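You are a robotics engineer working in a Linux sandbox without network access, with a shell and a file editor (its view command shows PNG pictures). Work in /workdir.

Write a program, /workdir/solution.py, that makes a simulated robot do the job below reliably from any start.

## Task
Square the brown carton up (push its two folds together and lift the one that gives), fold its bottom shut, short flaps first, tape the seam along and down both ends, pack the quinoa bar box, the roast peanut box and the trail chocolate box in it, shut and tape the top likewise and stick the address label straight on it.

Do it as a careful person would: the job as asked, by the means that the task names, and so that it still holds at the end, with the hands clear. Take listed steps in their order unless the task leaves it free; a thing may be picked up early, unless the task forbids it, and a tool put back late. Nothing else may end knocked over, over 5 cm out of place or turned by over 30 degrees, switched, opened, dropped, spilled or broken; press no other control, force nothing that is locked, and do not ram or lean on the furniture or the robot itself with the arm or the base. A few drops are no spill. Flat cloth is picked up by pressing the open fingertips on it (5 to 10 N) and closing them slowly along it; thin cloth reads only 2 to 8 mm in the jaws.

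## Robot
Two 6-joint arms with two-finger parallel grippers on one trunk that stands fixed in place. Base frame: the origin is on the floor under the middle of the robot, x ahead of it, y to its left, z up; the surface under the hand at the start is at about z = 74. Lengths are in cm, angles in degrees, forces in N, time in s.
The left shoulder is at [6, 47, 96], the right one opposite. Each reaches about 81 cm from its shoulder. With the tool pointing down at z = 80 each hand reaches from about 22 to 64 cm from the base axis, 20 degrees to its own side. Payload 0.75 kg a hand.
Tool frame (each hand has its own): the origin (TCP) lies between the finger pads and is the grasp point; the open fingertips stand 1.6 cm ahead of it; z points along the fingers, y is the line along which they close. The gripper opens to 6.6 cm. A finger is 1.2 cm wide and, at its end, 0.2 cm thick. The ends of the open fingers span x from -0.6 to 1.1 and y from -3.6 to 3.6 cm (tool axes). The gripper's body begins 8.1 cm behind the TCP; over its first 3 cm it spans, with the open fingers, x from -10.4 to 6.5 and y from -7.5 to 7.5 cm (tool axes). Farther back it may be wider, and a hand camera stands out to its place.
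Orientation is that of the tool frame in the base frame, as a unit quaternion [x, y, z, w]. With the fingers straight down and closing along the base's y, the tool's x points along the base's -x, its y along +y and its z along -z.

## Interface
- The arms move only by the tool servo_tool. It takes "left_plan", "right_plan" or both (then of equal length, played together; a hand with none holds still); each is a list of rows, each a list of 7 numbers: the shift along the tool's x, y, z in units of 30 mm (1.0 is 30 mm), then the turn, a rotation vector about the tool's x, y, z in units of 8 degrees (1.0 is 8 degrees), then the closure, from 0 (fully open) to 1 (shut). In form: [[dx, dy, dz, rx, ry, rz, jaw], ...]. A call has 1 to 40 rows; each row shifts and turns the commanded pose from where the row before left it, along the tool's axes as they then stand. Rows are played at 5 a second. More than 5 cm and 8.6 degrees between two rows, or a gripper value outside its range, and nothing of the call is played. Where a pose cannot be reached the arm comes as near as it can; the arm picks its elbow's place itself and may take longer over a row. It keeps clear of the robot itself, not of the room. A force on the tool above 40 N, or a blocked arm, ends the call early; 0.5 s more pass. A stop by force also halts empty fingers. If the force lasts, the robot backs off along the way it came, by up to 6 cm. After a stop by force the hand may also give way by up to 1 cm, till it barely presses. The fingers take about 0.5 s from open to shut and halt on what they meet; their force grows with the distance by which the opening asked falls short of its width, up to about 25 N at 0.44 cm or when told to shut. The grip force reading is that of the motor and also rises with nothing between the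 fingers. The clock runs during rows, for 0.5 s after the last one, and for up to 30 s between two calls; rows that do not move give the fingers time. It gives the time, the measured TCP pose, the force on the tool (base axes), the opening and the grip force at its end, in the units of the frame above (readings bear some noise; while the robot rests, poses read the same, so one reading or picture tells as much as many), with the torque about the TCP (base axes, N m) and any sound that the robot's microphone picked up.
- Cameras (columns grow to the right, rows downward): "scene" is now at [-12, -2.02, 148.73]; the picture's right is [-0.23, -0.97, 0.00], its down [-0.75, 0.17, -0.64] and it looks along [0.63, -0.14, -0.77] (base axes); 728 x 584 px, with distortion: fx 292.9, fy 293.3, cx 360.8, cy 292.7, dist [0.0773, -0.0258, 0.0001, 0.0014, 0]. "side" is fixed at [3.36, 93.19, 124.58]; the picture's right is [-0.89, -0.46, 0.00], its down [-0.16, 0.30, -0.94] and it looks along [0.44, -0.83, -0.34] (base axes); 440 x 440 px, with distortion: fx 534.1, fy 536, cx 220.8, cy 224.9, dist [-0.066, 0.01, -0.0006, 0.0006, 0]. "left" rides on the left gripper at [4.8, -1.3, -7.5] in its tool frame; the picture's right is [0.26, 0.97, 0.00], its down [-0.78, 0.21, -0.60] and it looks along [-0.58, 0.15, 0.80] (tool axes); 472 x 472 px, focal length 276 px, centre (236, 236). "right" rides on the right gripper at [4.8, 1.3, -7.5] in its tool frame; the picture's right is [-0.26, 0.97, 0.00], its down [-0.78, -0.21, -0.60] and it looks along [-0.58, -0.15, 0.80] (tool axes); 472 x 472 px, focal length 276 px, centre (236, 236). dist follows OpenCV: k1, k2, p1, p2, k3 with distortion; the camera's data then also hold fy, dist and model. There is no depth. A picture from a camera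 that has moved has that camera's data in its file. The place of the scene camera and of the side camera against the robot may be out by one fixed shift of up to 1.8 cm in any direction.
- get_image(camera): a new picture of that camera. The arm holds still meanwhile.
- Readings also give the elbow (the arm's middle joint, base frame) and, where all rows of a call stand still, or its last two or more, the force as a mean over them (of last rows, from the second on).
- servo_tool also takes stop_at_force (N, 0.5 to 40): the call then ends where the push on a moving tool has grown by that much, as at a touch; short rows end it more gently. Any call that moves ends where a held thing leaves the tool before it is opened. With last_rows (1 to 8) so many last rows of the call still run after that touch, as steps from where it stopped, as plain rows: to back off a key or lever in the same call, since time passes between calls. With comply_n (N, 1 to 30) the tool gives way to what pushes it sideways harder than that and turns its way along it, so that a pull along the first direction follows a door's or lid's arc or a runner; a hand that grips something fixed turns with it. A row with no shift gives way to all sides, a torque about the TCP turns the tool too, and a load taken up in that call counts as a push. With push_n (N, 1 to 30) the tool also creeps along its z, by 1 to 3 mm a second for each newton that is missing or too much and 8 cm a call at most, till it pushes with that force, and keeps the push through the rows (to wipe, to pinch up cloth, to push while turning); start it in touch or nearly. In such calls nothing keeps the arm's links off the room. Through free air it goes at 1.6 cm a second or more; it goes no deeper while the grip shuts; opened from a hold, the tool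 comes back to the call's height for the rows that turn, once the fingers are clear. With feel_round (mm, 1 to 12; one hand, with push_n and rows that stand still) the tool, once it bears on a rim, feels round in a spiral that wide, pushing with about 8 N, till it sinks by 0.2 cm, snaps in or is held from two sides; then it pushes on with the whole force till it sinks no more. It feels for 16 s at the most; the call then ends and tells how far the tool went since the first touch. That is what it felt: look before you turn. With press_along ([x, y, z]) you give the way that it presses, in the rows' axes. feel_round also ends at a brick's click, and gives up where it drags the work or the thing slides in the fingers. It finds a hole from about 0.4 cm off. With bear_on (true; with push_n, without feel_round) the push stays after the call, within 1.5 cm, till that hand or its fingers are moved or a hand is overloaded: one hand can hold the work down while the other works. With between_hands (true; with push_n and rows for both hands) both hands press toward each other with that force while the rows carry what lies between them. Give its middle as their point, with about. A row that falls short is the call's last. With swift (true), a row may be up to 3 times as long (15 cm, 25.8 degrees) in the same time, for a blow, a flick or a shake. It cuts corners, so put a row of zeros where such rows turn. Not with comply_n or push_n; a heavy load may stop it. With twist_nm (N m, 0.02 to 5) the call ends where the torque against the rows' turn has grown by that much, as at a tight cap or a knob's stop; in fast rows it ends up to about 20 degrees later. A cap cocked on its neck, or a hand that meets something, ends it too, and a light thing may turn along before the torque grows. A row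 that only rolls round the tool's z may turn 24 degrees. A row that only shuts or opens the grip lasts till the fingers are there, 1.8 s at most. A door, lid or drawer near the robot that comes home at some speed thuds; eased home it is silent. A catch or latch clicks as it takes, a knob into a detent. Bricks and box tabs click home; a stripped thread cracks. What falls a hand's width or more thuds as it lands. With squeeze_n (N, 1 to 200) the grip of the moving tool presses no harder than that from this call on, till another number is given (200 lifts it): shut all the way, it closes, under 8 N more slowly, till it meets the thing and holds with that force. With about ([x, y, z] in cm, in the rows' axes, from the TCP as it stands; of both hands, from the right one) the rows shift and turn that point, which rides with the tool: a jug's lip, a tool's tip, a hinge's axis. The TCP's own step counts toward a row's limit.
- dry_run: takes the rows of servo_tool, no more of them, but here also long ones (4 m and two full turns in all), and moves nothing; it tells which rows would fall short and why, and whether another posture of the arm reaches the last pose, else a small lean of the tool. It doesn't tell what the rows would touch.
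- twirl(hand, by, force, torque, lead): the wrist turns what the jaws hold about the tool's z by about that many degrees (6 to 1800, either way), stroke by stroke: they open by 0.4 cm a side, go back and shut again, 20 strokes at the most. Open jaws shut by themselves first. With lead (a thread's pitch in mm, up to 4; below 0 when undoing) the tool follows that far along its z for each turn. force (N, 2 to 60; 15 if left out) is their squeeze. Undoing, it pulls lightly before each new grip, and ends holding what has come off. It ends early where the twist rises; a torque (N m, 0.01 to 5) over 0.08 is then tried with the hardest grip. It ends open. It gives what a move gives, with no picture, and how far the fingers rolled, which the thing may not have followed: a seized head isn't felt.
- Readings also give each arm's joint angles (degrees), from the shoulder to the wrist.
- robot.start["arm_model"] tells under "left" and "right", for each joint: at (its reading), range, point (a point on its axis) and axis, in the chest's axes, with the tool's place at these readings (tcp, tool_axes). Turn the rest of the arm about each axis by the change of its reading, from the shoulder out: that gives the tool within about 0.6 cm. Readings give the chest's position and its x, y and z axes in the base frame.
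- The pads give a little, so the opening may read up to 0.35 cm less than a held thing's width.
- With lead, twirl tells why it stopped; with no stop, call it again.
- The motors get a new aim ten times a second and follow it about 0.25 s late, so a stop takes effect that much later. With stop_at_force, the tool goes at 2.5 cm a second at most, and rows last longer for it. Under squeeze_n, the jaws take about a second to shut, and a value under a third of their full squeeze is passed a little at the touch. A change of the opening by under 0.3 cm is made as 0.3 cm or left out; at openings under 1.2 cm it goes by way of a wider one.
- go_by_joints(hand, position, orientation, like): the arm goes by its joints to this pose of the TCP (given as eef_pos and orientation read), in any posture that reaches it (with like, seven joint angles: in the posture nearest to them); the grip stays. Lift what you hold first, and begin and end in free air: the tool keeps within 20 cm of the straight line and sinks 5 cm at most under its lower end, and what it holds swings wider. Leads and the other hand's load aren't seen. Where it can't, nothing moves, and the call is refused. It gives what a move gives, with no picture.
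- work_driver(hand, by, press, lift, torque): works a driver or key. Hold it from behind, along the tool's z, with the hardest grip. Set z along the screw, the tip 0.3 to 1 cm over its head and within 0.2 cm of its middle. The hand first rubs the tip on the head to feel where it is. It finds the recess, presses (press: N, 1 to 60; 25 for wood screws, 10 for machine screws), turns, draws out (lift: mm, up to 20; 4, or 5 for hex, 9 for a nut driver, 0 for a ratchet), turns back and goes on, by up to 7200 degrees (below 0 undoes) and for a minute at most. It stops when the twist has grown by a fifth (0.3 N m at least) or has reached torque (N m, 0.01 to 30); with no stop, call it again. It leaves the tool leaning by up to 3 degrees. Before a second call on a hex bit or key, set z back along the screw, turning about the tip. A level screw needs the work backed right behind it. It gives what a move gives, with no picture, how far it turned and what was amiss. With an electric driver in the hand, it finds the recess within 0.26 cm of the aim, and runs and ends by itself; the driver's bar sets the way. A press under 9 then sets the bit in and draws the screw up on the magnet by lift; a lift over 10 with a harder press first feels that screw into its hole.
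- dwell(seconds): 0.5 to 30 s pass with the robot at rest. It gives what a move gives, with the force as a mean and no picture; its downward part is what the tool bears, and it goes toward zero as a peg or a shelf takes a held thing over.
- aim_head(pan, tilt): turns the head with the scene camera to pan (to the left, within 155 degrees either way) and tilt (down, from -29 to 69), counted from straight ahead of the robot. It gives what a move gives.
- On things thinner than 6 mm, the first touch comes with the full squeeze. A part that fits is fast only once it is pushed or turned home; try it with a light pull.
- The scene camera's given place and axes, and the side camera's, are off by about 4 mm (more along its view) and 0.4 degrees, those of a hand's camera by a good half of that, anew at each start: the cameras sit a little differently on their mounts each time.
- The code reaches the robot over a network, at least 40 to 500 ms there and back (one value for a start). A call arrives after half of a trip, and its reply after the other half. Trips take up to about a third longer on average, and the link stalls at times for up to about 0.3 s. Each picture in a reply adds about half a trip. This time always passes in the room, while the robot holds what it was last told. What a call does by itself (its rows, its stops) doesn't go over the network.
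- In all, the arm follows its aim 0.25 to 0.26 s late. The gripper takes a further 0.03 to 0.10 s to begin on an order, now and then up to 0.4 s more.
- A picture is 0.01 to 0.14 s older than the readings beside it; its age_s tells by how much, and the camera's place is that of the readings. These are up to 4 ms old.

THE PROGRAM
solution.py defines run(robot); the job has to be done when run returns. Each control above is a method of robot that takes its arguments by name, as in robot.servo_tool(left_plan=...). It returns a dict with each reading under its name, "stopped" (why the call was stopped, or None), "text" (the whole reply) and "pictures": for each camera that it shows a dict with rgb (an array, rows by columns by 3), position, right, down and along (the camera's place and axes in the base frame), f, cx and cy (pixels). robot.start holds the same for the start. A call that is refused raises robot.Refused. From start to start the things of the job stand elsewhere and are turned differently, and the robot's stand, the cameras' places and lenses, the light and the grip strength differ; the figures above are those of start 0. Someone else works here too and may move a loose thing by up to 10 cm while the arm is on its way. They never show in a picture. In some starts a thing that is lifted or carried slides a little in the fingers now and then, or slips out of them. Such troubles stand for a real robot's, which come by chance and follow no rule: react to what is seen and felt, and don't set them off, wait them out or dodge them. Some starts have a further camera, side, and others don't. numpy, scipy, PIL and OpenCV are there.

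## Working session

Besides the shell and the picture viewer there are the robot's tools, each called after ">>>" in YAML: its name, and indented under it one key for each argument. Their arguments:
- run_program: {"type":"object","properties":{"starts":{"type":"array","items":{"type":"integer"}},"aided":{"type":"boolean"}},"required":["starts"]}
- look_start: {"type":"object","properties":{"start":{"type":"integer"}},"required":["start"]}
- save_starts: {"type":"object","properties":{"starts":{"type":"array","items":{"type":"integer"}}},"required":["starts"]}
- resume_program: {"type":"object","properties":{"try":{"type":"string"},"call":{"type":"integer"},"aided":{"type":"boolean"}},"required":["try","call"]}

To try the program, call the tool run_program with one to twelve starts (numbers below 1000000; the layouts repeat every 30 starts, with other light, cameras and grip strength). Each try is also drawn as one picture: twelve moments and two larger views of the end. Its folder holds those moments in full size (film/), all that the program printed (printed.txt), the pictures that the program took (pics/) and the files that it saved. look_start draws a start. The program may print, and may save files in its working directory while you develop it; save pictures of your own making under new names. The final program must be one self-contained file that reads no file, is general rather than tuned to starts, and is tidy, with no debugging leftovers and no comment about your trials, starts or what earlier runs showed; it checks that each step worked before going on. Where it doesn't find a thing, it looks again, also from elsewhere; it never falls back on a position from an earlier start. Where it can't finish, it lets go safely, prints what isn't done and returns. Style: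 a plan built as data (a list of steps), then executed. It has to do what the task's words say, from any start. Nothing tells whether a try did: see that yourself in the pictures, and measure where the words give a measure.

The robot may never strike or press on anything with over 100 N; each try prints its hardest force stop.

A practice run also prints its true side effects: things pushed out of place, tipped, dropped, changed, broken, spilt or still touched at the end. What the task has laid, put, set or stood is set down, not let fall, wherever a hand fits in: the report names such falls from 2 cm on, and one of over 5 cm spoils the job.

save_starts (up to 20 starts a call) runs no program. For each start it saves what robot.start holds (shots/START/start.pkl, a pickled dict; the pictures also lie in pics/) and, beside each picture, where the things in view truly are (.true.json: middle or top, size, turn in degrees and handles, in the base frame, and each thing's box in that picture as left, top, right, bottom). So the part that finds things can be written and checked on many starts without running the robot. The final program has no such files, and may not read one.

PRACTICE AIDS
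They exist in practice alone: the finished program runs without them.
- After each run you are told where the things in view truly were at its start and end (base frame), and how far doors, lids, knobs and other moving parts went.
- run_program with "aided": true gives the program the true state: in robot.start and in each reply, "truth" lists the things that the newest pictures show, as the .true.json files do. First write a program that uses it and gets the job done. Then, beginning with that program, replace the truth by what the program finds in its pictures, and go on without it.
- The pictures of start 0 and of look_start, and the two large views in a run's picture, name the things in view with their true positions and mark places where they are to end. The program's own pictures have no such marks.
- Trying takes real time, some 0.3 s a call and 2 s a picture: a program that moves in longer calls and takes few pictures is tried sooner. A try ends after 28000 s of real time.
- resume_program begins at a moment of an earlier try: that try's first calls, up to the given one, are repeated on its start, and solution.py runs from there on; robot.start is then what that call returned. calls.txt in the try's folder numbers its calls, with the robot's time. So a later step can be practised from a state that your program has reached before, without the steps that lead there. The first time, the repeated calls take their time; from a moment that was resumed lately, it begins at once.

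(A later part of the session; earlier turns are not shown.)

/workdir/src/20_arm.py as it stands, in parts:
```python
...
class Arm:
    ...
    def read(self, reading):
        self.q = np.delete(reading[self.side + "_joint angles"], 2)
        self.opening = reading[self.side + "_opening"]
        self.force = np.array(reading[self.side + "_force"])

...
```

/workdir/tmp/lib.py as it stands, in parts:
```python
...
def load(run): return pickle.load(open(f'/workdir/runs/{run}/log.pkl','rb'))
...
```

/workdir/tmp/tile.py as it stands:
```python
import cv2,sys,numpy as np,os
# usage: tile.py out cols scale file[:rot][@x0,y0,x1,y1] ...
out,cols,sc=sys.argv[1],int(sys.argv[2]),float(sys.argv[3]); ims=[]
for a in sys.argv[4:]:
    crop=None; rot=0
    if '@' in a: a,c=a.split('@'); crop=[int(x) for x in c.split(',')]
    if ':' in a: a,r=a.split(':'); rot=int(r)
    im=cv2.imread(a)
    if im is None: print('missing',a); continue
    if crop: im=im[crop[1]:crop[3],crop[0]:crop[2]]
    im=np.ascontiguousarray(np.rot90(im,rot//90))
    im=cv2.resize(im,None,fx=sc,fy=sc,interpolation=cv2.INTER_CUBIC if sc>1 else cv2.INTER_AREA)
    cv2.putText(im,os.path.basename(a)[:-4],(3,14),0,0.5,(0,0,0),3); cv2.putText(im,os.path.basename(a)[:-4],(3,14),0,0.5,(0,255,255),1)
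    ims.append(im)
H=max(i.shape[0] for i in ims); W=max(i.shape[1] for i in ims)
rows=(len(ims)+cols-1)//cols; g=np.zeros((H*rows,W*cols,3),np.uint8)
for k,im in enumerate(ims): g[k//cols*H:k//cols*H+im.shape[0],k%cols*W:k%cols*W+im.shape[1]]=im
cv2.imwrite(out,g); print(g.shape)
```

```bash
cd /workdir && sed -n 420,600p src/50_job.py; cat src/dev_pre.py src/dev_post.py exp/truth.py exp/all.py exp/h2.py; cat tmp/mk.py tmp/lib.py
```

```text
            body.move(paths({arm: [(last, 1.3)] for arm in body.arms}), free=False)
            leaving = [(last, 0), (last, 0, 2), (last, 0, 3.5, 1.5)]
        stat(self, 'both')
        body.wait(12)
        body.relax()
        body.move(paths({arm: leaving for arm in body.arms}), step=0.8, free=False)
        self.withdraw(); stat(self, 'folded', 0)

    # ------------------------------------------------------------ taping

    def gun_grip(self):
        gun = self.things["gun"]
        return Pose(at_height(gun.middle + gun.axes @ vec(-4.3, -1.8, 0), 75.9),
                    frame(heading(gun.yaw, 52), y=-gun.axes[:, 1]), OPEN)

    def gun_lift(self):
        """Joint angles with the gun just above its place, and high above it."""
        low = shifted(self.gun_grip(), 2.5 * Z)
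        q = inverse("right", *low[:2])
        return q, np.r_[inverse("right", low.p + vec(-5, 0, 20), low.axes)[:3], q[3:]]

    def fetch_gun(self):
        """Bring a stray gun home: let it hang from the end of its handle, then lay it down on its proper side."""
        body, arm, gun, home = self.body, self.right, self.things["gun"], self.home
        blocks = self.others("gun") + [TABLETOP, TRUNK, Block(gun.middle + gun.axes[:, 0] * 4, gun.yaw, vec(11, 12, 6))]
        options = []
        for along, lean, tilt, flip in product((-12.5, -10), range(-50, 51, 10), (0, 15, -15), (1, -1)):
            axes = turn(gun.axes[:, 0], tilt) @ frame(heading(gun.yaw, 90 - lean), y=flip * gun.axes[:, 1])
            grip = Pose(at_height(gun.middle + gun.axes @ vec(along, -1.75 * self.gun_side, 0), 76.8), axes, OPEN)
            poses = [grip, backed(grip, 5), shifted(grip, 8 * Z)]
            room = min(reach("right", poses), 6) + 4 * min(clearance(poses, blocks), 1)
            options.append((room - abs(tilt) / 8 - abs(lean) / 30 - along / 2 - flip * self.gun_side / 2, grip, along, flip))
        _, grip, along, flip = max(options, key=lambda option: option[0]); print(_, along, flip, grip)
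        length, end = 15.35 - along, at_height(home.middle + home.axes @ vec(along, -1.75, 0), TABLE)

        def lay(ahead, up, lean=35):
            return Pose(end + home.axes[:, 0] * ahead + Z * up, frame(heading(home.yaw, 90 - lean), y=flip * self.gun_side * home.axes[:, 1]), 0.0)

        body.go(arm, *self.route(arm, backed(grip, 5)))
        body.go(arm, grip, step=1.0)
        body.go(arm, Pose(gap=0.0), squeeze_n=15); gg(self, 'shut')
        high = self.raised(arm, shifted(grip, 8 * Z, 0.0), TABLE + length + 1)
        body.go(arm, shifted(grip, 8 * Z, 0.0), *arm.leg(shifted(grip, 8 * Z), high), step=1.5, free=False); gg(self, 'hung')
        body.go(arm, *arm.leg(high, lay(0, length + 3, 0)), lay(16, length + 3), step=2, swing=5); gg(self, 'over')
        body.go(arm, *[lay(16 - length * sin(a), length * cos(a) + 2.9 * sin(a) - 0.3) for a in range(0, 37, 6)], step=0.8); gg(self, 'tilted')
        body.go(arm, lay(0, 2.8), step=1.0, free=False); gg(self, 'laid')
        body.go(arm, Pose(gap=OPEN), Pose(), backed(lay(0, 2.8), 6, OPEN), free=False)
        self.withdraw(arm); gg(self, 'home')

    def take_gun(self):
        self.find_gun()
        arm, grip = self.right, self.gun_grip()
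        ready = backed(grip, 7)
        self.body.go(arm, *arm.through(np.r_[self.gun_lift()[1][:3], inverse("right", *ready[:2])[3:]])); self.look(arm, 'high')
        self.body.go(arm, *arm.through(inverse("right", *ready[:2]))); self.look(arm, 'ready')
        self.body.go(arm, grip, step=1.0)
        self.body.go(arm, Pose(gap=0.0), squeeze_n=200)
        gun = self.things["gun"]
        arm.lever = grip.axes.T @ (gun.middle + gun.axes @ vec(14.15, -5.05, 0) - grip.p)
        self.gun_hold, arm.load = grip.axes.T @ gun.axes, 3.0
        self.body.go(arm, *arm.through(*self.gun_lift()), step=1.5, free=False)

    def rolling(self, roller, way, lean, push=np.zeros(3)):
        """The right hand's pose with the gun's roller at a place; the gun leans by an angle toward its way."""
        ahead, side = -Z * cos(lean) - way * sin(lean), np.cross(Z, way)
        axes = np.column_stack([ahead, np.cross(side, ahead), side]) @ self.gun_hold.T
        return Pose(roller - axes @ self.right.lever, axes, 0.0, push)

    def tape(self, depth):
        """Roll up the far wall, along the seam and down the near wall, then cut; the left hand holds the carton down."""
        body, left, right = self.body, self.left, self.right
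        rim, yaw = self.standing()
        way, top, end = heading(yaw), rim + 0.3 * Z, LONG / 2 + CARD

        def roll(along, up, lean, facing=0, force=0.0):
            normal = Z * cos(facing) + way * sin(facing)
            return self.rolling(top + way * along + Z * up + normal * ROLLER, way, lean, -normal * force)

        def steer(*path):
            body.insist({right: path}, normal=Z, step=0.5, swing=4)

        def go(*path, step=0.5):
            body.go(right, *path, step=step, swing=4, free=False)

        body.go(left, *self.route(left, straddle(rim, yaw, 6), rim[2] + 7))
        body.go(left, straddle(rim, yaw, 3.5, 4), straddle(rim, yaw, 0, 10), straddle(rim, yaw, 0, 24), step=0.7)
        far = next((lean for lean in (-25, -12) if reach("right", [roll(-end - 2.5, up, lean, -90) for up in (3, -5)]) > 4), 0)
        body.go(right, *right.through(inverse("right", *roll(-end - 2.5, 3, far, -90)[:2])))
        self.gauge_gun()
        body.go(right, roll(-end - 2, -depth, far, -90), step=1.5)
        go(roll(-end, -depth, far, -90), roll(-end, -depth, far, -90, 5))
        go(*[roll(-end, up, far, -90, 14) for up in (-depth, -0.4)], roll(-end, -0.6, far, -90), step=0.3); gs(self, 'up')
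        go(roll(-end - 0.3, 1.8, far / 2, -90))
        steer(*[roll(-end + 1.2, 0.8, 0)] * 3); gs(self, 'over')
        go(roll(-end + 1.2, 0, 0), roll(-end + 1.2, 0, 0, 0, 12)); gs(self, 'corner')
        steer(roll(-7, 0, 3, 0, 12), roll(-3, 0, 8, 0, 12)); gs(self, 'top')
        body.go(left, straddle(rim, yaw), straddle(rim, yaw, 3), steady(rim, yaw, 3), steady(rim, yaw), steady(rim, yaw, 0, 22), step=1.0, free=False)
        steer(roll(0.5, 0, 14, 0, 12), roll(4, 0, 20, 0, 12), roll(9, 0, 36, 0, 12), roll(end - 0.5, 0, 42, 0, 11)); gs(self, 'edge')
        go(roll(end - 0.5, 0, 44, 0, 4), roll(end + 1.2, 0, 50))
        steer(*[roll(end + 0.8, 0.2, 56, 90)] * 2)
        go(roll(end + 0.5, -1, 62, 90))
        body.relax()
        go(roll(end, -1, 62, 90)); gs(self, 'round')
        go(*[roll(end, up, 62, 90, 14) for up in (-1, -0.6, -2.5, -depth, -3.1)]); gs(self, 'down')
        go(roll(end, -3.1, 48, 90, 10), roll(end + 0.4, -3.3, 34, 90, 9), roll(end + 0.4, -3.3, 40, 90)); gs(self, 'cut')
        go(roll(end + 3, -3.3, 36, 90), roll(end + 3, 6, 25, 90), roll(0, 8, 10), step=1.5)
        body.go(left, steady(rim, yaw), steady(rim, yaw, 4), free=False)
        self.withdraw(left)
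        body.go(right, *right.through(self.gun_lift()[1])); gs(self, 'taped')

    def put_gun(self):
        arm, grip = self.right, self.gun_grip()
        self.body.go(arm, *arm.through(*self.gun_lift()[::-1]), step=2)
        self.body.go(arm, grip._replace(gap=0.0), step=0.5, free=False)
        arm.lever, arm.load = Z * TIP, 0.0
        self.body.go(arm, grip._replace(gap=0.0), Pose(gap=OPEN), Pose(), backed(grip, 7), step=1.5, free=False)
        self.body.go(arm, *arm.through(np.r_[self.gun_lift()[1][:3], inverse("right", *backed(grip, 7)[:2])[3:]]))
        self.withdraw(arm); stat(self, 'gun'); print(self.robot.T['red tape gun'])

    # ------------------------------------------------------------ the label

    @staticmethod
    def label_grip(edge, yaw, skew, up=0.0, gap=0.0):
        """The left hand pinching a label's edge, lifted along the arc of peeling; yaw points along the label."""
        lay = turn(Z, yaw) @ turn(Y, 17 + min(up, 4) * 2.5)
        tip = edge + turn(Z, yaw) @ vec(1.2 + min(up, 6.5) ** 2 / 21, 1.5 * sin(skew), 0.3 + up)
        return tip_pose(tip, lay @ frame(heading(-skew), y=-Z), gap)

    def label_place(self):
        """Where the label's near edge is to lie on the shut carton, and the direction from there along it."""
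        rim, seam = self.standing(shut=True)
        return rim + heading(seam) * 5.7 + heading(seam - 90) * 3.1 + 0.45 * Z, seam - 180

    def take_label(self):
        arm, place = self.left, self.label_place()
        label = self.find_label()
        yaw = label.yaw + 90
        edge = label.middle - heading(yaw) * 5.7

        def room(skew):
            grips = [self.label_grip(*where, skew, up, 3.0) for where in ((edge, yaw), place) for up in (0, 4, 11)]
            poses = grips + [backed(grip, 4) for grip in grips[::3]]
            return min(reach("left", poses) / 3, clearance(poses[:3] + poses[6:7], self.others("label", "feeder")), 1.8) - abs(skew) / 100

        self.skew = max(range(-20, 75, 3), key=room); print(self.skew, room(self.skew))
        grip = self.label_grip(edge, yaw, self.skew, 0, 3.0)
        self.body.go(arm, *self.route(arm, backed(grip, 4)))
        self.body.go(arm, grip, step=0.8)
        self.body.go(arm, Pose(gap=0.0), squeeze_n=200); ls(self, 'shut')
        self.body.go(arm, *[self.label_grip(edge, yaw, self.skew, up) for up in (1, 2, 3, 4, 5, 6.5, 11)], step=0.6, swing=3, free=False); ls(self, 'peeled')

    def stick_label(self):
        """Lay the label down from its far end; the right hand holds it while the left lets go, then smooths it."""
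        body, left, right = self.body, self.left, self.right
        edge, yaw = self.label_place()

        def press(along, force=0.0, up=0.0):
            return tip_pose(edge + heading(yaw) * along + Z * (0.2 + up), frame(heading(yaw + 180, 70), x=-Z), 4.0, -Z * force)

        body.go(left, *left.leg(left.pose, self.label_grip(edge, yaw, self.skew, 10)), step=2); ls(self, 'over')
        body.go(left, *[self.label_grip(edge, yaw, self.skew, up) for up in (6.5, 5, 4)], step=0.6, swing=3)
        body.go(left, *[self.label_grip(edge, yaw, self.skew, up) for up in (3, 2, 1, 0.2)], step=0.4, swing=3, free=False); ls(self, 'laid')
        def dabs(*places):
            return [press(along, force, up) for along in places for force, up in ((0, 0.7), (0, 0), (8, 0), (8, 0), (0, 0))]

        body.go(right, *self.route(right, press(10.6, 0, 3)))
        body.go(right, *dabs(10.6, 9.2, 7.8, 6.4)[:-1], step=0.6); ls(self, 'pressed')
        loose = self.label_grip(edge, yaw, self.skew, 0.5, 1.2)
        body.go(left, loose, Pose(), free=False)
        body.go(left, shifted(loose, -3 * heading(yaw)), step=0.4, free=False)
        body.go(left, shifted(backed(loose, 5), 2 * Z - 3 * heading(yaw)), free=False); ls(self, 'out')
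        body.go(right, press(6.4), press(6.4, 0, 0.7), *dabs(5, 3.6, 2.2, 0.8), press(0.8, 0, 3), step=0.6, free=False)
        self.withdraw(); ls(self, 'done')

# ---------------------------------------------------------------- DEV
import sys, pickle, base64, traceback, zlib
np.set_printoptions(precision=1, suppress=True, linewidth=170)
class Proxy:
    def __init__(s, r, n=0):
        s.r, s.n, s.start, s.Refused, s.T, s.log, s.views, s.snaps, s.fresh, s.step = r, n, r.start, r.Refused, {}, [], [], {}, {}, ''
        s.note(r.start)
    def note(s, r):
        s.fresh = {t['name'].replace('brown carton ', ''): t for t in r.get('truth', [])}; s.T.update(s.fresh)
    def __getattr__(s, k):
        def f(**kw):
            s.n += 1; r = getattr(s.r, k)(**kw); s.note(r)
            if k != 'get_image':
                s.log.append(dict(n=s.n, k=k, aim={a.side: a.aim for a in s.arms}, goal={a.side: tuple(a.goal) for a in s.arms}, r={a: b for a, b in r.items() if a not in ('pictures', 'truth')}))
                x = [l for l in r.get('text', '').split('\n') if l and not l.startswith(('left', 'right', 'chest', 'head', 'time', 'stop', 'truth'))]
                x = [l for l in x if not l.startswith('heard')]
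                if x: print('   #%d' % s.n, ' '.join(x)[:200])
            return r
        return f
    def save(s): pickle.dump(dict(log=s.log, views=s.views, snaps=s.snaps), open('log.pkl', 'wb'))

_look = Job.look
def look(s, arm=None, tag=''):
    v = _look(s, arm); r = s.robot; name = '%03d%s%s.png' % (r.n, 's' if arm is None else arm.side[0], tag)
    cv2.imwrite(name, v.rgb[:, :, ::-1])
    r.views.append(dict(name=name, step=getattr(r, 'step', ''), origin=v.origin, axes=v.axes, matrix=v.matrix, dist=v.dist, truth=r.fresh, side=arm and arm.side,
                        q={a.side: a.q + a.zero for a in s.body.arms}, gap={a.side: a.opening for a in s.body.arms}, world=plain(s.__dict__)))
    return v
Job.look = look
def plain(d):
    f = lambda v: (type(v).__name__, *map(f, v)) if hasattr(v, '_fields') else {k: f(x) for k, x in v.items()} if isinstance(v, dict) else v
    return {k: f(v) for k, v in d.items() if k not in ('robot', 'body', 'left', 'right', 'survey')}
def unplain(d):
    f = lambda v: globals()[v[0]](*map(f, v[1:])) if isinstance(v, tuple) and v and isinstance(v[0], str) and v[0][0].isupper() else {k: f(x) for k, x in v.items()} if isinstance(v, dict) else v
    return {k: f(v) for k, v in d.items()}
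def snap(s, name):
    r = s.robot; r.snaps[name] = dict(n=r.n, job=plain(s.__dict__), arms=[plain(a.__dict__) for a in s.body.arms], T=dict(r.T), reading=r.log[-1]['r'] if r.log else SNAP and SNAP['reading'])
def arms(s):
    return ' '.join('%s tip%s lag%s F%s' % (a.side[0].upper(), a.tip, a.lag, a.force.round()) for a in s.body.arms)
def stat(s, tag, more=True):
    s.look(None, tag); T = s.robot.T; c = T['brown carton']
    print('#%d' % s.robot.n, tag, c['centre'], c['yaw'], c['tilt'], {k.replace(' flap', '').replace(' bottom', 'B').replace(' top', 'T'): v['now'] for k, v in T.items() if 'now' in v and abs(v['now']) > 2.5 and k not in ('back wall', 'right wall') and not ('taped' in s.__dict__ and 'top' not in k)}, arms(s) if more else '')
def run(robot):
    if SNAP:
        robot.start = {**SNAP['reading'], **robot.start}
    r = Proxy(robot, SNAP['n'] if SNAP else 0); job = Job(r); r.arms = job.body.arms
    if SNAP:
        job.__dict__.update(unplain(SNAP['job'])); r.T = {**SNAP['T'], **r.T}
        for a, d in zip(job.body.arms, SNAP['arms']): a.__dict__.update(unplain(d))
    try:
        dev(job)
    except Exception:
        tb = traceback.extract_tb(sys.exc_info()[2]); print('>> #%d' % r.n, repr(sys.exc_info()[1]), [(f.name, f.lineno) for f in tb[3:]], tb[-1].line[:150], arms(job))
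    snap(job, 'end'); r.save(); print('end at call', r.n, r.step); print('\n'.join(['.' * 99] * 0))
def do(job, *steps):
    for st in steps:
        st = st if isinstance(st, tuple) else (st,); name = '_'.join(str(x).split()[0] for x in st if not isinstance(x, np.ndarray)); name += '+' * (name in job.robot.snaps or 'taped' in job.__dict__); snap(job, name); job.robot.step = name; print('--', name, 'from call', job.robot.n)
        getattr(job, st[0])(*st[1:])
def _blk(t): return Block(vec(*t['centre']), t['yaw'], vec(*t['size']))
def survey(s):
    T = s.robot.T; q = T['quinoa bar box']['centre']; p = T['roast peanut box']['centre']
    s.corner = vec(32.5 if q[0] > 38 else 27, 35.5 if p[1] > 7 else 25.5, TABLE); L = _blk(T['address label'])
    s.things['label'] = L; s.things['feeder'] = Block(L.middle + heading(L.yaw + 90) * 2.6 - Z * 3.8, L.yaw, vec(12, 11.8, 7.5))
    s.home = s.things['gun'] = _blk(next(v for k, v in T.items() if 'gun' in k))
def find_boxes(s):
    s.look()
    for k in BOXES:
        if 'FAKE' not in globals() or k not in s.things: s.things[k] = _blk(s.robot.T[k])
def refine_box(s, name, arm): 
    s.look(arm)
    if 'FAKE' not in globals(): s.things[name] = _blk(s.robot.T[name])
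    return True
def find_flat(s):
    s.look(); c = s.robot.T['brown carton']
    if 'FAKE' in globals():
        s.nf = getattr(s, 'nf', 0) + 1
        if s.nf > 1: c = s.robot.T['brown carton'] = dict(c, centre=list(at_height(s.flat_spot() - 11 * Y - X * 0.7, 74.2)), yaw=-94)
        s.carton = Carton(vec(*c['centre']) + Z * 7.67, np.column_stack([heading(c['yaw']), Z, np.cross(heading(c['yaw']), Z)]))
    print('flat', c['centre'], c['yaw']); s.things['carton'] = Block(vec(*c['centre']) + Z * 5, c['yaw'], vec(1, 1, 10)); return at_height(c['centre'], TABLE) - 11 * heading(c['yaw']), c['yaw'], (35 if s.robot.step == 'square_up' else 0) if 'FAKE' in globals() else wall(s)
Job.take_stock, Job.find_boxes, Job.refine_box, Job.find_flat = survey, find_boxes, refine_box, find_flat
if 'FAKE' in globals(): solve_errors = lambda v: (np.zeros((3, 12)), 999, 999)
def true_carton(s):
    T = s.robot.T; c = T['brown carton']; exp = getattr(s, 'carton', None); ins = T['inside']; d = vec(*ins['top']) - c['centre']
    if exp is not None and abs(exp.axes[2, 0]) > 0.7:
        L = Z * np.sign(exp.axes[2, 0]); d = at_height(d, 0)
    else:
        L = heading(c['yaw']); L = L * (1 if exp is None else np.sign(L @ exp.axes[:, 0])); d -= L * (d @ L)
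    if exp is not None and abs(exp.axes[2, 2]) > 0.7:
        B = Z * np.sign(exp.axes[2, 2]); W = np.cross(B, L)
    elif exp is not None and abs(exp.axes[2, 0]) > 0.7:
        W = turn(L, -np.degrees(np.arctan2(4.5, 7.6))) @ unit(d); print('W', W * 10, exp.axes[:, 1] * 10, c, ins); W = W if W @ exp.axes[:, 1] > 0.97 else exp.axes[:, 1]; B = np.cross(L, W)
    else:
        W = Z; B = np.cross(L, W)
    return Carton(c['centre'] + W * 7.67 + L * 7.5 * cos(wall(s)), np.column_stack([L, W, B]))
def find_carton(s):
    s.look()
    if 'FAKE' not in globals() or not hasattr(s, 'carton'): s.carton = true_carton(s)
    assert 'FAKE' in globals() or 72 < wall(s) < 108
    return s.carton
Job.find_carton = find_carton
def wall(s):
    F = s.robot.fresh
    return next((v for v in [F[k]['now'] if k != 'back wall' else 180 - F[k]['now'] for k in ('left wall', 'right wall', 'back wall') if k in F]), s.robot.T['left wall']['now'])
def gauge_gun(s):
    s.look(); g = s.robot.T['red tape gun']; P = s.right.pose; G = P.axes @ s.gun_hold; d = G.T @ (vec(*g['centre']) - g['handles'][0])
    phi = -np.degrees(np.arctan2(d[2], d[0])) if 'FAKE' not in globals() else 10; print('pivot', phi)
    R = s.gun_hold @ turn(Y, phi) @ s.gun_hold.T; s.gun_hold = R @ s.gun_hold; s.right.lever = R @ s.right.lever
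Job.gauge_gun = gauge_gun
def gs(job, tag):
    job.look(None, tag); T = job.robot.T; c = T['brown carton']; g = T['red tape gun']; r = job.right; P = r.pose
    G = P.axes @ job.gun_hold; d = G.T @ (vec(*g['centre']) - g['handles'][0]); h = ' '.join(x for x in job.body.sounds if x); job.body.sounds.clear()
    print('#%d' % job.robot.n, tag, c['centre'], c['yaw'], c['tilt'], [T[k]['now'] for k in T if k.split()[0] in ('front', 'back') and 'flap' in k and T[k]['now'] > 20], 'piv %.0f' % -np.degrees(np.arctan2(d[2], d[0])), 'lag', r.goal.p + r.goal.axes @ r.lever - P.p - P.axes @ r.lever, r.force.round(), 'L', job.left.lag, h[:60])
    assert 'FAKE' in globals() or tag == 'taped' or abs(job.left.lag[2]) < 2.5
def find_gun(s):
    s.look(); g = s.robot.T['red tape gun']; b = _blk(g); d = (vec(*g['handles'][0]) - b.middle) @ b.axes
    if d[0] > 0: b = b._replace(yaw=b.yaw + 180); d = -d
    s.things['gun'], s.gun_side = b, -np.sign(d[1])
def gg(job, tag):
    job.look(None, tag); g = job.robot.T['red tape gun']; h = ' '.join(x for x in job.body.sounds if x); job.body.sounds.clear()
    print('#%d' % job.robot.n, tag, g['centre'], g['yaw'], g['tilt'], g['handles'], job.right.pose.p, job.right.lag, job.right.force.round(), job.right.opening, h)
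Job.find_gun = find_gun
def ls(job, tag):
    job.look(None, tag); T = job.robot.T; t = T['address label']; h = ' '.join(x for x in job.body.sounds if x); job.body.sounds.clear()
    print('#%d' % job.robot.n, tag, t['centre'], t['yaw'], t['tilt'], t['size'], t['foot_top_z'], 'tip', job.left.tip, 'lag', job.left.lag, job.left.force.round(), job.left.opening, h, T.get('label feeder', {}).get('centre'))
def cam(job, arm, eye, target, tag, x=Y):
    ax = frame(unit(target - eye), x=x); s = 1 if arm is job.right else -1
    C = np.column_stack([vec(-0.26*s, .97, 0), vec(-.78, -.21*s, -.6), vec(-.58, -.15*s, .8)]); C = Rotation.from_matrix(C).as_matrix()
    best = max((Pose(eye - (R := ax @ turn(Z, a) @ C.T) @ vec(4.8, 1.3*s, -7.5), R, OPEN) for a in range(0, 360, 15)), key=lambda P: min(reach(arm.side, [P]), 15) + 3 * min(clearance([P], job.others() + [TABLETOP]), 4))
    job.body.go(arm, *job.route(arm, best)); job.look(arm, tag)
def find_label(s):
    s.look(); c = s.things['label'].middle; cam(s, s.left, c + vec(-11, 9, 17), c, 'label'); s.things['label'] = _blk(s.robot.T['address label']); return s.things['label']
Job.find_label = find_label
def far_look(job):
    rim, yaw = job.standing(True); t = heading(yaw)
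    job.body.go(job.right, *job.route(job.right, Pose(rim - t * 19 + Z * 4, frame(heading(yaw, 75), x=-t), OPEN))); job.look(job.right, 'far'); job.withdraw()
Job.far_look = far_look
def mark(job): job.taped = 1
Job.mark = mark
STEPS = ['calibrate', 'take_stock', *[('set_aside', n, k) for k, n in enumerate(BOXES)], 'draw_flat', 'open_flat', 'square_up', 'stand_up',
    ('fold', True), ('swing', 'taping', 136), ('fold', False), 'take_gun', ('tape', 4.2), 'put_gun', 'far_look', 'mark', 'turn_over',
    ('bend', (0, -18, -10), (0, -72, -41)), ('pack', 'quinoa bar box', 2.9, 0.7), ('pack', 'roast peanut box', -2.8, 0.7), ('pack', 'trail chocolate box', 0, 4.5),
    ('bend', (-10, -10, -10), (-41, 22, -3)), ('swing', 'folding', 93), ('fold', True), ('swing', 'taping', 136), ('fold', False),
    'take_gun', ('tape', 3.0), 'put_gun', 'far_look', 'take_label', 'stick_label']
if 'FAKE' in globals():
    _slide = Job.slide_box
    def slide(s, name, goal): _slide(s, name, goal); s.things[name] = s.things[name]._replace(middle=goal)
    Job.slide_box = slide
    _row = Arm.row; WARN = {}
    def row(a, pose):
        pts = hand_points(pose); J = JOB[0]
        for k, b in [('table', TABLETOP), ('platform', Block(vec(8.3, 0, 78.5), 0, vec(20, 120, 10)))] + [(k, J.things[k]) for k in ('feeder',) if k in J.things] + ([('board', Block(J.corner + vec(52, -62, 15), 0, vec(20, 46, 30)))] if hasattr(J, 'corner') else []):
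            d = b.distance(pts).min()
            if d < (0.1 if k == 'table' else 1.0) and d < WARN.get((J.robot.step, a.side, k), 9): WARN[J.robot.step, a.side, k] = round(float(d), 1)
        return _row(a, pose)
    Arm.row = row; JOB = []; _init = Job.__init__
    def init(s, r): _init(s, r); JOB.append(s)
    Job.__init__ = init
def dev(job):
    names = ['_'.join(str(x).split()[0] for x in (st if isinstance(st, tuple) else (st,))) + '+' * (k > STEPS.index('mark')) for k, st in enumerate(STEPS)]
    do(job, *STEPS[names.index(FROM) if SNAP else 0:])
def dev(s):
    s.home = s.things['gun']; s.right.lever, s.right.load = Z * TIP, 0.0
    s.body.go(s.left, s.left.goal._replace(push=np.zeros(3)), shifted(s.left.pose, 5 * Z), free=False)
    s.withdraw()
    if 'FAKE' in globals(): s.robot.T['red tape gun'].update(centre=[58.8, -34.9, 76.8], yaw=106, handles=[[59.8, -44.4, 76.8]])
    s.find_gun(); print(s.things['gun'], s.gun_side); gg(s, 'lost')
    cam(s, s.right, s.things['gun'].middle + vec(-8, -8, 26), s.things['gun'].middle + s.things['gun'].axes[:, 0] * 8, 'lost')
    s.fetch_gun(); s.find_gun()
    cam(s, s.right, s.things['gun'].middle + vec(0, 0, 22), s.things['gun'].middle + s.things['gun'].axes[:, 0] * 8, 'home'); s.withdraw()
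# mk.py exp [run snapshot]: development build -> solution.py, then the kinematic check
import sys,pickle,glob,base64,zlib,subprocess
src=''.join(open(f).read() for f in sorted(glob.glob('src/[0-8]*.py')))+open('src/dev_pre.py').read()
if len(sys.argv)>3:
    S=pickle.load(open(f'runs/{sys.argv[2]}/log.pkl','rb'))['snaps'][sys.argv[3]]; print('resume',sys.argv[2],'call',S['n'])
    src+=f'SNAP=pickle.loads(zlib.decompress(base64.b64decode({base64.b64encode(zlib.compress(pickle.dumps(S)))!r})))\n'
    src+=f'FROM={sys.argv[-1]!r}\n'
else: src+='SNAP=None\n'
open('solution.py','w').write(src+open('src/dev_post.py').read()+open('exp/truth.py').read()+open(f'exp/{sys.argv[1]}.py').read())
import pickle,glob,sys,os,numpy as np,cv2
np.set_printoptions(precision=1,suppress=True,linewidth=200)
exec(''.join(open(f).read() for f in sorted(glob.glob('/workdir/src/[0-8]*.py'))))
def load(run): return pickle.load(open(f'/workdir/runs/{run}/log.pkl','rb'))
def view(run,v):
    w=View.__new__(View); w.rgb=cv2.imread(f'/workdir/runs/{run}/'+v['name'])[:,:,::-1].copy(); w.arm=None
    w.matrix,w.dist,w.origin,w.axes=v['matrix'],v['dist'],v['origin'],v['axes']; w.meta=v; return w
def named(run,name): return view(run,next(v for v in load(run)['views'] if v['name'].startswith(name)))
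```

>>> resume_program:
  try: "064_start0"
  call: 246
  aided: true

```text
start 0: the program ran to its end; ended at 662 s after 28 calls; force stops 0; side effects: none; picture: runs/065_start0/film.png
truly, at the start (base frame, cm): brown carton middle [43.7, -30.6, 74.2], turned -99.0 degrees; quinoa bar box middle [35.8, -8.7, 75.9], turned -24.0 degrees; brown carton inside top [39.3, -29.9, 81.8], turned -99.0 degrees; roast peanut box middle [36.1, 1.1, 76.0], turned 1.0 degrees; trail chocolate box middle [47.6, -3.7, 75.5], turned -84.0 degrees; address label middle [59.8, -2.3, 81.5], turned -124.0 degrees; brown carton left bottom flap middle [35.9, -25.8, 74.8], turned to 0.0 degrees (shut 90.0, open 0.0); brown carton front bottom flap middle [35.0, -29.2, 74.2], turned to 0.0 degrees (shut 90.0, open 0.0); brown carton left wall middle [44.3, -27.1, 74.8], turned to 2.0 degrees (shut 90.0, open 0.0); brown carton back bottom flap middle [32.7, -44.0, 75.1], turned to 0.0 degrees (shut 90.0, open 0.0); brown carton back wall middle [41.4, -45.4, 75.1], turned to 178.0 degrees (shut 90.0, open 0.0); brown carton left top flap middle [52.7, -28.4, 74.8], turned to 0.0 degrees (shut 90.0, open 0.0); brown carton front top flap middle [52.5, -31.9, 74.2], turned to 0.0 degrees (shut 90.0, open 0.0); brown carton back top flap middle [50.2, -46.7, 75.1], turned to 0.0 degrees (shut 90.0, open 0.0)
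truly, at the end (base frame, cm): brown carton middle [27.7, -17.1, 86.6], turned -39.0 degrees; quinoa bar box middle [40.7, 17.8, 75.9], turned -90.0 degrees; brown carton inside top [32.5, -11.1, 91.1], turned -39.0 degrees; roast peanut box middle [31.3, 17.8, 76.0], turned -90.0 degrees; trail chocolate box middle [50.2, 18.0, 75.5], turned -90.0 degrees; address label middle [59.8, -2.3, 81.5], turned -124.0 degrees
truly, parts that move: brown carton left bottom flap turns from 90 (shut) to 0 (open) degrees: 0 at the start, 0 to 139.5 on the way, 87.6 at the end; brown carton front bottom flap turns from 90 (shut) to 0 (open) degrees: 0 at the start, -1.4 to 90.3 on the way, 52.9 at the end; brown carton left wall turns from 90 (shut) to 0 (open) degrees: 2 at the start, 2 to 135 on the way, 90.5 at the end; brown carton back bottom flap turns from 90 (shut) to 0 (open) degrees: 0 at the start, -0.1 to 90.3 on the way, 52.9 at the end; brown carton back wall turns from 90 (shut) to 0 (open) degrees: 178 at the start, 45 to 178 on the way, 90.1 at the end; brown carton left top flap turns from 90 (shut) to 0 (open) degrees: 0 at the start, 0 to 0 on the way, 0 at the end; brown carton front top flap turns from 90 (shut) to 0 (open) degrees: 0 at the start, -0.3 to 2.5 on the way, 1.2 at the end; brown carton back top flap turns from 90 (shut) to 0 (open) degrees: 0 at the start, 0 to 7 on the way, 1.2 at the end
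Block(middle=array([ 54.5, -31.6, 106.1]), yaw=106.0, size=array([30.7, 12.5,  5.8])) -1.0
#250 lost [54.5, -31.6, 106.1] 106.0 102 [[54.6, -34.7, 115.1]] [ 29.8 -61.8 104.2] [ 0.2 -0.3 -0.2] [0. 0. 1.] 6.56 thud
16.75 -12.5 1 Pose(p=array([ 56.3, -44.1,  76.8]), axes=array([[ 0.3, -1. , -0. ],
       [-1. , -0.3,  0. ],
       [-0. , -0. , -1. ]]), gap=6.6, push=array([0., 0., 0.]))
#257 shut [63.2, -38.7, 78.9] 92.0 90 [[63.5, -48.1, 77.2]] [ 55.9 -43.9  76.2] [ 0.3 -0.3  0.4] [-2.  0.  1.] 0.1 
#259 hung [63.2, -38.7, 78.9] 92.0 90 [[63.5, -48.1, 77.2]] [ 56.3 -43.8 104.3] [-0.  -0.3  0.1] [-6.  0. -2.] 0.1 
#262 over [63.2, -38.7, 78.9] 92.0 90 [[63.5, -48.1, 77.2]] [ 55.5 -73.2 104.9] [ 0.1 -0.1 -0.1] [-4.  2. -2.] 0.1 
#264 tilted [63.2, -38.7, 78.9] 92.0 90 [[63.5, -48.1, 77.2]] [ 39.8 -69.8  97.9] [-0.1  0.   0.1] [ 3. -3.  1.] 0.1 
#266 laid [63.2, -38.7, 78.9] 92.0 90 [[63.5, -48.1, 77.2]] [ 40.1 -70.   76.7] [-0.1  0.1  0.1] [-2.  2.  3.] 0.1 
#270 home [63.2, -38.7, 78.9] 92.0 90 [[63.5, -48.1, 77.2]] [ 30.1 -62.1 104.2] [-0.1  0.1 -0.2] [ 0. -1.  1.] 6.56 
end at call 274
```

```bash
cd /workdir && ls runs/065_start0/ && python3 tmp/tile.py tmp/t.png 2 1 runs/065_start0/250slost.png runs/065_start0/25?rlost.png runs/065_start0/257sshut.png runs/065_start0/270shome.png; tail -20 runs/064_start0/calls.txt | cut -c1-220
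```

```text
249s.png
250slost.png
252rlost.png
257sshut.png
259shung.png
262sover.png
264stilted.png
266slaid.png
270shome.png
271s.png
273rhome.png
calls.txt
film
film.png
log.pkl
pics
printed.txt
solution.py
(1168, 1456, 3)
227 500.9 s servo_tool
228 503.3 s servo_tool
229 504.2 s servo_tool
230 504.3 s get_image
231 517.1 s dwell
232 520.0 s servo_tool
233 526.1 s servo_tool
234 526.2 s get_image
235 526.5 s get_image
236 534.3 s servo_tool
237 534.4 s get_image
238 537.5 s servo_tool
239 537.7 s get_image
240 539.8 s servo_tool
241 541.1 s servo_tool
242 547.1 s servo_tool
243 547.3 s get_image
244 553.5 s servo_tool
245 556.9 s servo_tool
246 563.4 s servo_tool
```

View /workdir/tmp/t.png

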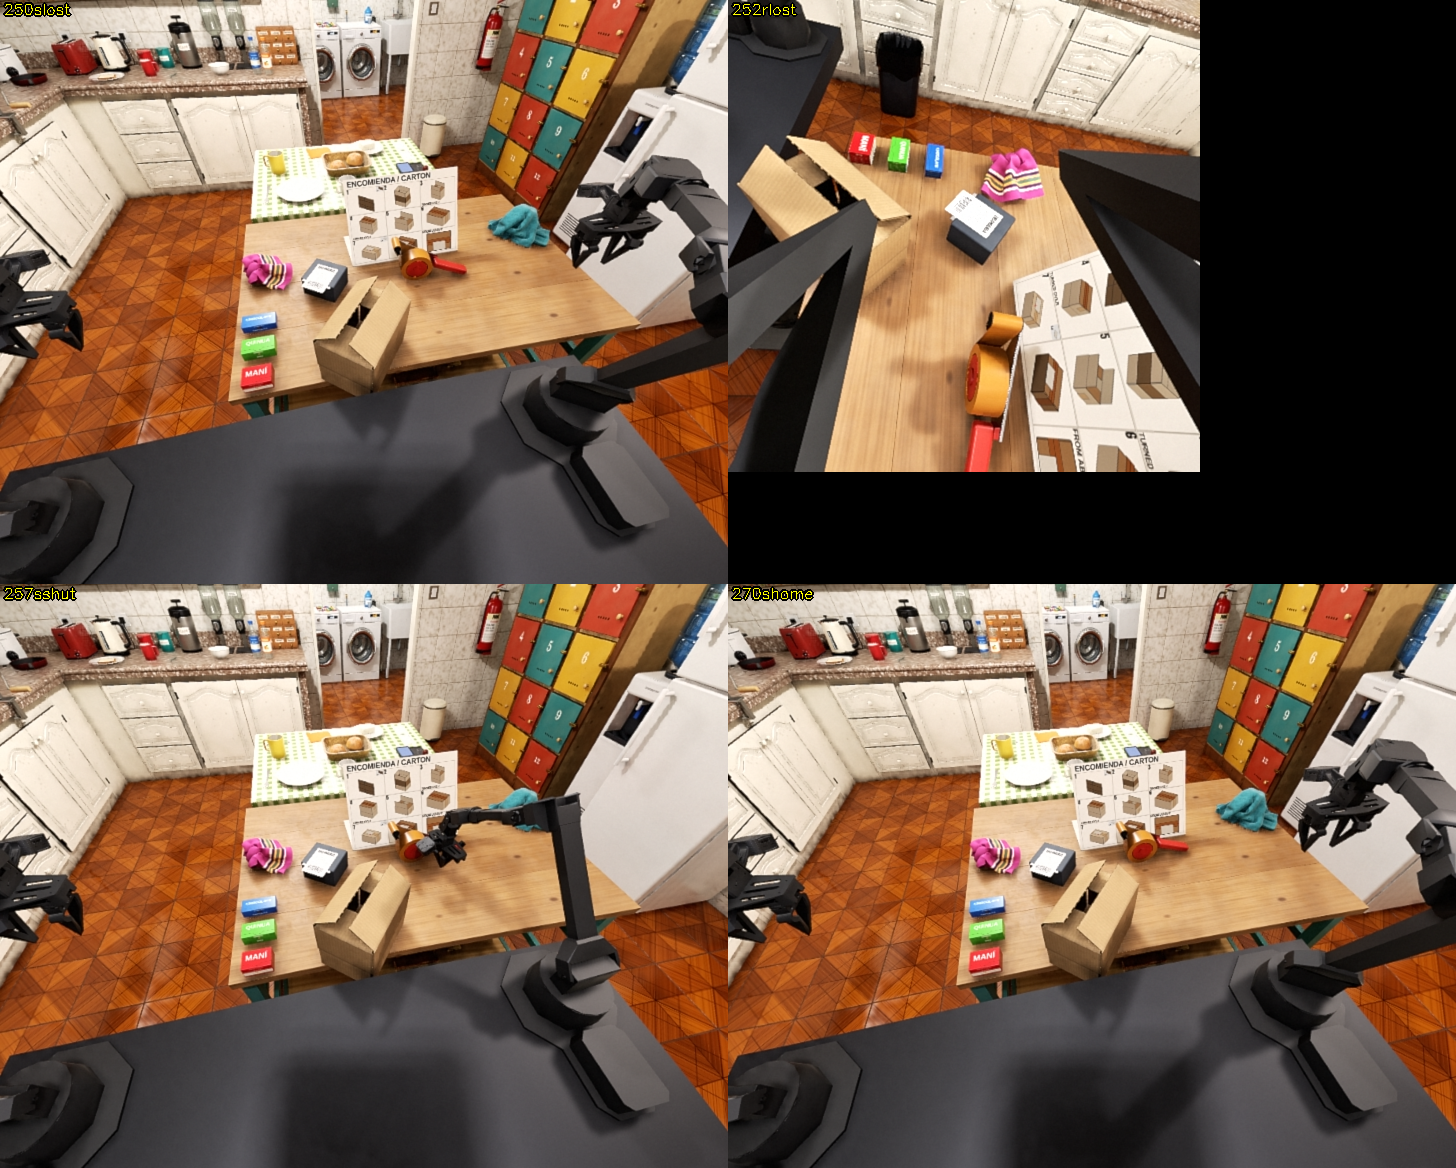

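```bash
cd /workdir && cat > tmp/q.py <<'E'
exec(open('tmp/lib.py').read())
L=load('064_start0')
for e in L['log']:
    if e['n']>=240: print(e['n'], e['r']['text'].replace('\n',' | ')[:900]); print()
L=load('065_start0')
for e in L['log'][:3]:
    print(e['n'], e['r']['text'].replace('\n',' | ')[:900]); print()
for v in L['views']: print(v['name'], v['truth'].get('red tape gun'))
E
python3 tmp/q.py
```

```text
240 time_s: 539.8 | left_eef_pos: [29.04, 44.73, 104.1] | left_orientation: [-0.013, 1.0, 0.022, -0.017] | left_force: [3.9, 0.3, 1.9] | left_torque: [-0.06, -0.13, -0.01] | left_opening: 6.59 | left_finger_force: 0.0 | left_joint angles: [7.6, -22.6, 0.0, 116.3, -2.3, 88.6, 9.1] | left_elbow: [-0.01, 47.82, 126.01] | right_eef_pos: [48.39, -71.52, 76.12] | right_orientation: [0.938, -0.101, 0.331, 0.025] | right_force: [-1.6, 2.0, 1.6] | right_torque: [0.03, -0.07, 0.1] | right_opening: 6.59 | right_finger_force: 0.0 | right_joint angles: [-36.5, 34.5, 0.0, 114.4, 105.7, 16.6, 54.6] | right_elbow: [23.6, -60.0, 117.4] | right joints allow a turn about the tool's z of: [120.0, -230.0] | chest position: [0.01, -0.0, 96.0] | chest axes: [[1.0, 0.0, 0.0], [0.0, 1.0, 0.0], [0.0, 0.0, 1.0]] | head pan, tilt: [-12.0, 47.1]

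241 time_s: 541.1 | left_eef_pos: [29.04, 44.73, 104.1] | left_orientation: [-0.013, 1.0, 0.022, -0.017] | left_force: [3.2, -0.1, 1.2] | left_mean force: [2.57, -0.74, 0.51] | left_torque: [-0.06, -0.06, -0.02] | left_opening: 6.59 | left_finger_force: 0.1 | left_joint angles: [7.6, -22.6, 0.0, 116.3, -2.3, 88.6, 9.1] | left_elbow: [-0.01, 47.82, 126.01] | right_eef_pos: [48.5, -71.58, 76.12] | right_orientation: [0.937, -0.1, 0.334, 0.028] | right_force: [-1.7, 0.7, 0.8] | right_mean force: [-1.79, 0.86, 1.37] | right_torque: [0.1, 0.12, 0.1] | right_opening: 2.18 | right_finger_force: 25.0 | right_joint angles: [-36.4, 34.6, 0.0, 114.3, 108.0, 16.6, 52.2] | right_elbow: [23.71, -60.02, 117.3] | right joints allow a turn about the tool's z of: [120.0, -230.0] | chest position: [0.01, -0.0, 96.0] | chest axes: [[1.0, 0.0, 0.0], [0.0, 1.0, 0.0], [0.0, 0.0, 1.0]] | head pan, tilt: [-12.0, 47.

242 time_s: 547.1 | left_eef_pos: [29.04, 44.73, 104.1] | left_orientation: [-0.013, 1.0, 0.022, -0.017] | left_force: [3.6, -0.5, 0.9] | left_torque: [-0.06, -0.12, -0.04] | left_opening: 6.59 | left_finger_force: 0.0 | left_joint angles: [7.6, -22.6, 0.0, 116.3, -2.3, 88.6, 9.1] | left_elbow: [-0.01, 47.82, 126.01] | right_eef_pos: [47.79, -76.71, 106.65] | right_orientation: [0.823, -0.074, 0.532, 0.186] | right_force: [1.6, -1.4, -6.9] | right_torque: [0.01, 0.25, -0.01] | right_opening: 2.18 | right_finger_force: 25.0 | right_joint angles: [-41.5, -0.4, 0.0, 114.2, 95.4, 16.0, 63.8] | right_elbow: [10.3, -50.78, 126.0] | right joints allow a turn about the tool's z of: [110.0, -240.0] | chest position: [0.02, -0.01, 96.0] | chest axes: [[1.0, 0.0, -0.0001], [0.0, 1.0, 0.0001], [0.0001, -0.0001, 1.0]] | head pan, tilt: [-12.0, 47.1]

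244 time_s: 553.5 | left_eef_pos: [33.07, -10.24, 99.28] | left_orientation: [0.366, 0.884, -0.095, 0.274] | left_force: [0.5, -2.1, 0.5] | left_torque: [0.09, 0.06, 0.02] | left_opening: 6.59 | left_finger_force: 0.0 | left_joint angles: [69.4, 38.4, 0.0, 51.5, -17.3, 60.7, 28.9] | left_elbow: [14.23, 25.2, 115.8] | right_eef_pos: [47.78, -76.7, 106.7] | right_orientation: [0.823, -0.074, 0.532, 0.186] | right_force: [1.2, -1.0, -6.4] | right_torque: [0.01, 0.25, 0.04] | right_opening: 2.18 | right_finger_force: 24.6 | right_joint angles: [-41.5, -0.4, 0.0, 114.1, 95.2, 16.0, 64.0] | right_elbow: [10.3, -50.78, 126.0] | left joints allow a turn about the tool's z of: [200.0, -140.0] | chest position: [0.02, -0.01, 96.0] | chest axes: [[1.0, 0.0, -0.0001], [0.0, 1.0, 0.0001], [0.0001, -0.0001, 1.0]] | head pan, tilt: [-12.0, 47.1]

245 time_s: 556.9 | left_eef_pos: [32.95, -10.39, 93.29] | left_orientation: [0.367, 0.881, -0.097, 0.281] | left_force: [-1.3, -0.8, 36.2] | left_torque: [0.48, -0.37, 0.52] | left_opening: 6.46 | left_finger_force: 0.0 | left_joint angles: [69.7, 39.6, 0.0, 61.2, -20.4, 49.8, 33.5] | left_elbow: [14.21, 24.79, 115.3] | right_eef_pos: [47.78, -76.7, 106.7] | right_orientation: [0.823, -0.074, 0.532, 0.186] | right_force: [1.2, -1.4, -5.6] | right_torque: [-0.02, 0.26, 0.0] | right_opening: 2.18 | right_finger_force: 25.0 | right_joint angles: [-41.5, -0.4, 0.0, 114.1, 95.2, 16.0, 64.0] | right_elbow: [10.3, -50.78, 126.0] | left joints allow a turn about the tool's z of: [200.0, -140.0] | chest position: [-0.03, 0.01, 96.0] | chest axes: [[1.0, 0.0, 0.0004], [0.0, 1.0, -0.0002], [-0.0004, 0.0002, 1.0]] | head pan, tilt: [-12.0, 47.1]

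246 time_s: 563.4 | left_eef_pos: [32.92, -10.52, 93.68] | left_orientation: [0.368, 0.88, -0.099, 0.284] | left_force: [-1.2, -0.3, 6.1] | left_torque: [0.1, 0.15, -0.01] | left_opening: 6.56 | left_finger_force: 0.1 | left_joint angles: [69.8, 39.3, 0.0, 61.1, -20.6, 49.7, 33.5] | left_elbow: [14.19, 24.91, 115.4] | right_eef_pos: [58.61, -44.29, 112.25] | right_orientation: [0.231, 0.799, 0.451, 0.326] | right_force: [1.0, 0.6, 0.6] | right_torque: [0.04, -0.03, -0.05] | right_opening: 0.0 | right_finger_force: 19.4 | right_joint angles: [-12.8, 6.8, 0.0, 93.1, 68.9, 50.2, -13.9] | right_elbow: [15.31, -49.1, 125.11] | right joints allow a turn about the tool's z of: [190.0, -160.0] | chest position: [0.0, 0.01, 96.0] | chest axes: [[1.0, 0.0, 0.0001], [0.0, 1.0, -0.0001], [-0.0001, 0.0001, 1.0]] | head pan, tilt: [-12.0, 47.1] | stopped in row 27 (right hand): the held thing left the too

247 time_s: 567.9 | left_eef_pos: [33.04, -10.51, 98.52] | left_orientation: [0.368, 0.88, -0.098, 0.284] | left_force: [0.1, -0.7, -2.4] | left_torque: [-0.07, -0.02, -0.05] | left_opening: 6.59 | left_finger_force: 0.0 | left_joint angles: [69.7, 38.2, 0.0, 53.8, -18.5, 57.7, 30.0] | left_elbow: [14.1, 25.21, 115.9] | right_eef_pos: [54.72, -32.02, 111.1] | right_orientation: [-0.248, 0.843, 0.35, 0.325] | right_force: [-4.8, 0.3, -6.4] | right_torque: [-0.01, -0.06, -0.07] | right_opening: 2.18 | right_finger_force: 25.2 | right_joint angles: [0.0, 10.6, 0.0, 84.1, 55.8, 65.5, -48.4] | right_elbow: [17.41, -46.98, 124.4] | left joints allow a turn about the tool's z of: [200.0, -140.0] | chest position: [0.02, -0.0, 96.0] | chest axes: [[1.0, 0.0, -0.0001], [0.0, 1.0, 0.0], [0.0001, 0.0, 1.0]] | head pan, tilt: [-12.0, 47.1]

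248 time_s: 573.8 | left_eef_pos: [28.87, 44.7, 103.89] | left_orientation: [-0.011, 1.0, 0.02, -0.013] | left_force: [1.6, -0.4, 0.7] | left_mean force: [2.56, -0.52, 0.51] | left_torque: [0.01, -0.09, 0.01] | left_opening: 6.59 | left_finger_force: 0.1 | left_joint angles: [7.5, -23.2, 0.0, 117.2, -2.0, 87.8, 8.9] | left_elbow: [-0.3, 47.8, 125.89] | right_eef_pos: [29.62, -61.32, 104.16] | right_orientation: [-0.003, 1.0, 0.017, 0.0] | right_force: [0.3, 0.0, 0.9] | right_mean force: [0.55, -0.39, 0.62] | right_torque: [-0.01, -0.11, -0.02] | right_opening: 6.56 | right_finger_force: 0.0 | right_joint angles: [-32.4, -14.8, 0.0, 109.4, 1.6, 86.5, -32.8] | right_elbow: [4.38, -45.99, 126.5] | left joints allow a turn about the tool's z of: [180.0, -160.0] | right joints allow a turn about the tool's z of: [200.0, -140.0] | chest position: [0.01, -0.0, 96.0] | chest axes: [[1.0, 0.0, 0.0], 

251 time_s: 580.6 | left_eef_pos: [28.87, 44.7, 103.89] | left_orientation: [-0.011, 1.0, 0.02, -0.013] | left_force: [3.5, -1.3, -0.1] | left_mean force: [2.51, -0.56, 0.49] | left_torque: [0.01, -0.16, 0.03] | left_opening: 6.59 | left_finger_force: 0.0 | left_joint angles: [7.5, -23.2, 0.0, 117.2, -2.0, 87.8, 8.9] | left_elbow: [-0.3, 47.8, 125.89] | right_eef_pos: [47.97, -34.51, 124.7] | right_orientation: [0.448, 0.696, 0.49, -0.272] | right_force: [-4.3, 1.0, -2.5] | right_mean force: [-4.16, 0.6, -2.3] | right_torque: [-0.06, -0.01, 0.01] | right_opening: 6.56 | right_finger_force: 0.0 | right_joint angles: [-8.4, 12.6, 0.0, 61.7, 70.0, 100.0, 74.8] | right_elbow: [18.2, -48.79, 124.0] | right joints allow a turn about the tool's z of: [100.0, -250.0] | chest position: [0.01, -0.0, 96.0] | chest axes: [[1.0, 0.0, 0.0], [0.0, 1.0, 0.0], [0.0, 0.0, 1.0]] | head pan, tilt: [-12.0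, 47.1]

249s.png None
250slost.png None
252rlost.png None
257sshut.png {'name': 'red tape gun', 'centre': [63.2, -38.7, 78.9], 'size': [30.7, 12.5, 5.8], 'yaw': 92.0, 'tilt': 90, 'foot_top_z': [67.6, 90.3], 'handles': [[63.5, -48.1, 77.2]]}
259shung.png {'name': 'red tape gun', 'centre': [63.2, -38.7, 78.9], 'size': [30.7, 12.5, 5.8], 'yaw': 92.0, 'tilt': 90, 'foot_top_z': [67.6, 90.3], 'handles': [[63.5, -48.1, 77.2]]}
262sover.png None
264stilted.png {'name': 'red tape gun', 'centre': [63.2, -38.7, 78.9], 'size': [30.7, 12.5, 5.8], 'yaw': 92.0, 'tilt': 90, 'foot_top_z': [67.6, 90.3], 'handles': [[63.5, -48.1, 77.2]]}
266slaid.png {'name': 'red tape gun', 'centre': [63.2, -38.7, 78.9], 'size': [30.7, 12.5, 5.8], 'yaw': 92.0, 'tilt': 90, 'foot_top_z': [67.6, 90.3], 'handles': [[63.5, -48.1, 77.2]]}
270shome.png None
271s.png None
273rhome.png {'name': 'red tape gun', 'centre': [63.2, -38.7, 78.9], 'size': [30.7, 12.5, 5.8], 'yaw': 92.0, 'tilt': 90, 'foot_top_z': [67.6, 90.3], 'handles': [[63.5, -48.1, 77.2]]}
```

```bash
cd /workdir && python3 tmp/mk.py all 064_start0 take_gun take_gun && python3 tmp/fake.py 0 2>&1 | tail -5
```

```text
resume 064_start0 call 234
-- stick_label+ from call 562 kinematics ok
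    {('turn_over+', 'right', 'platform'): 0.0}
```

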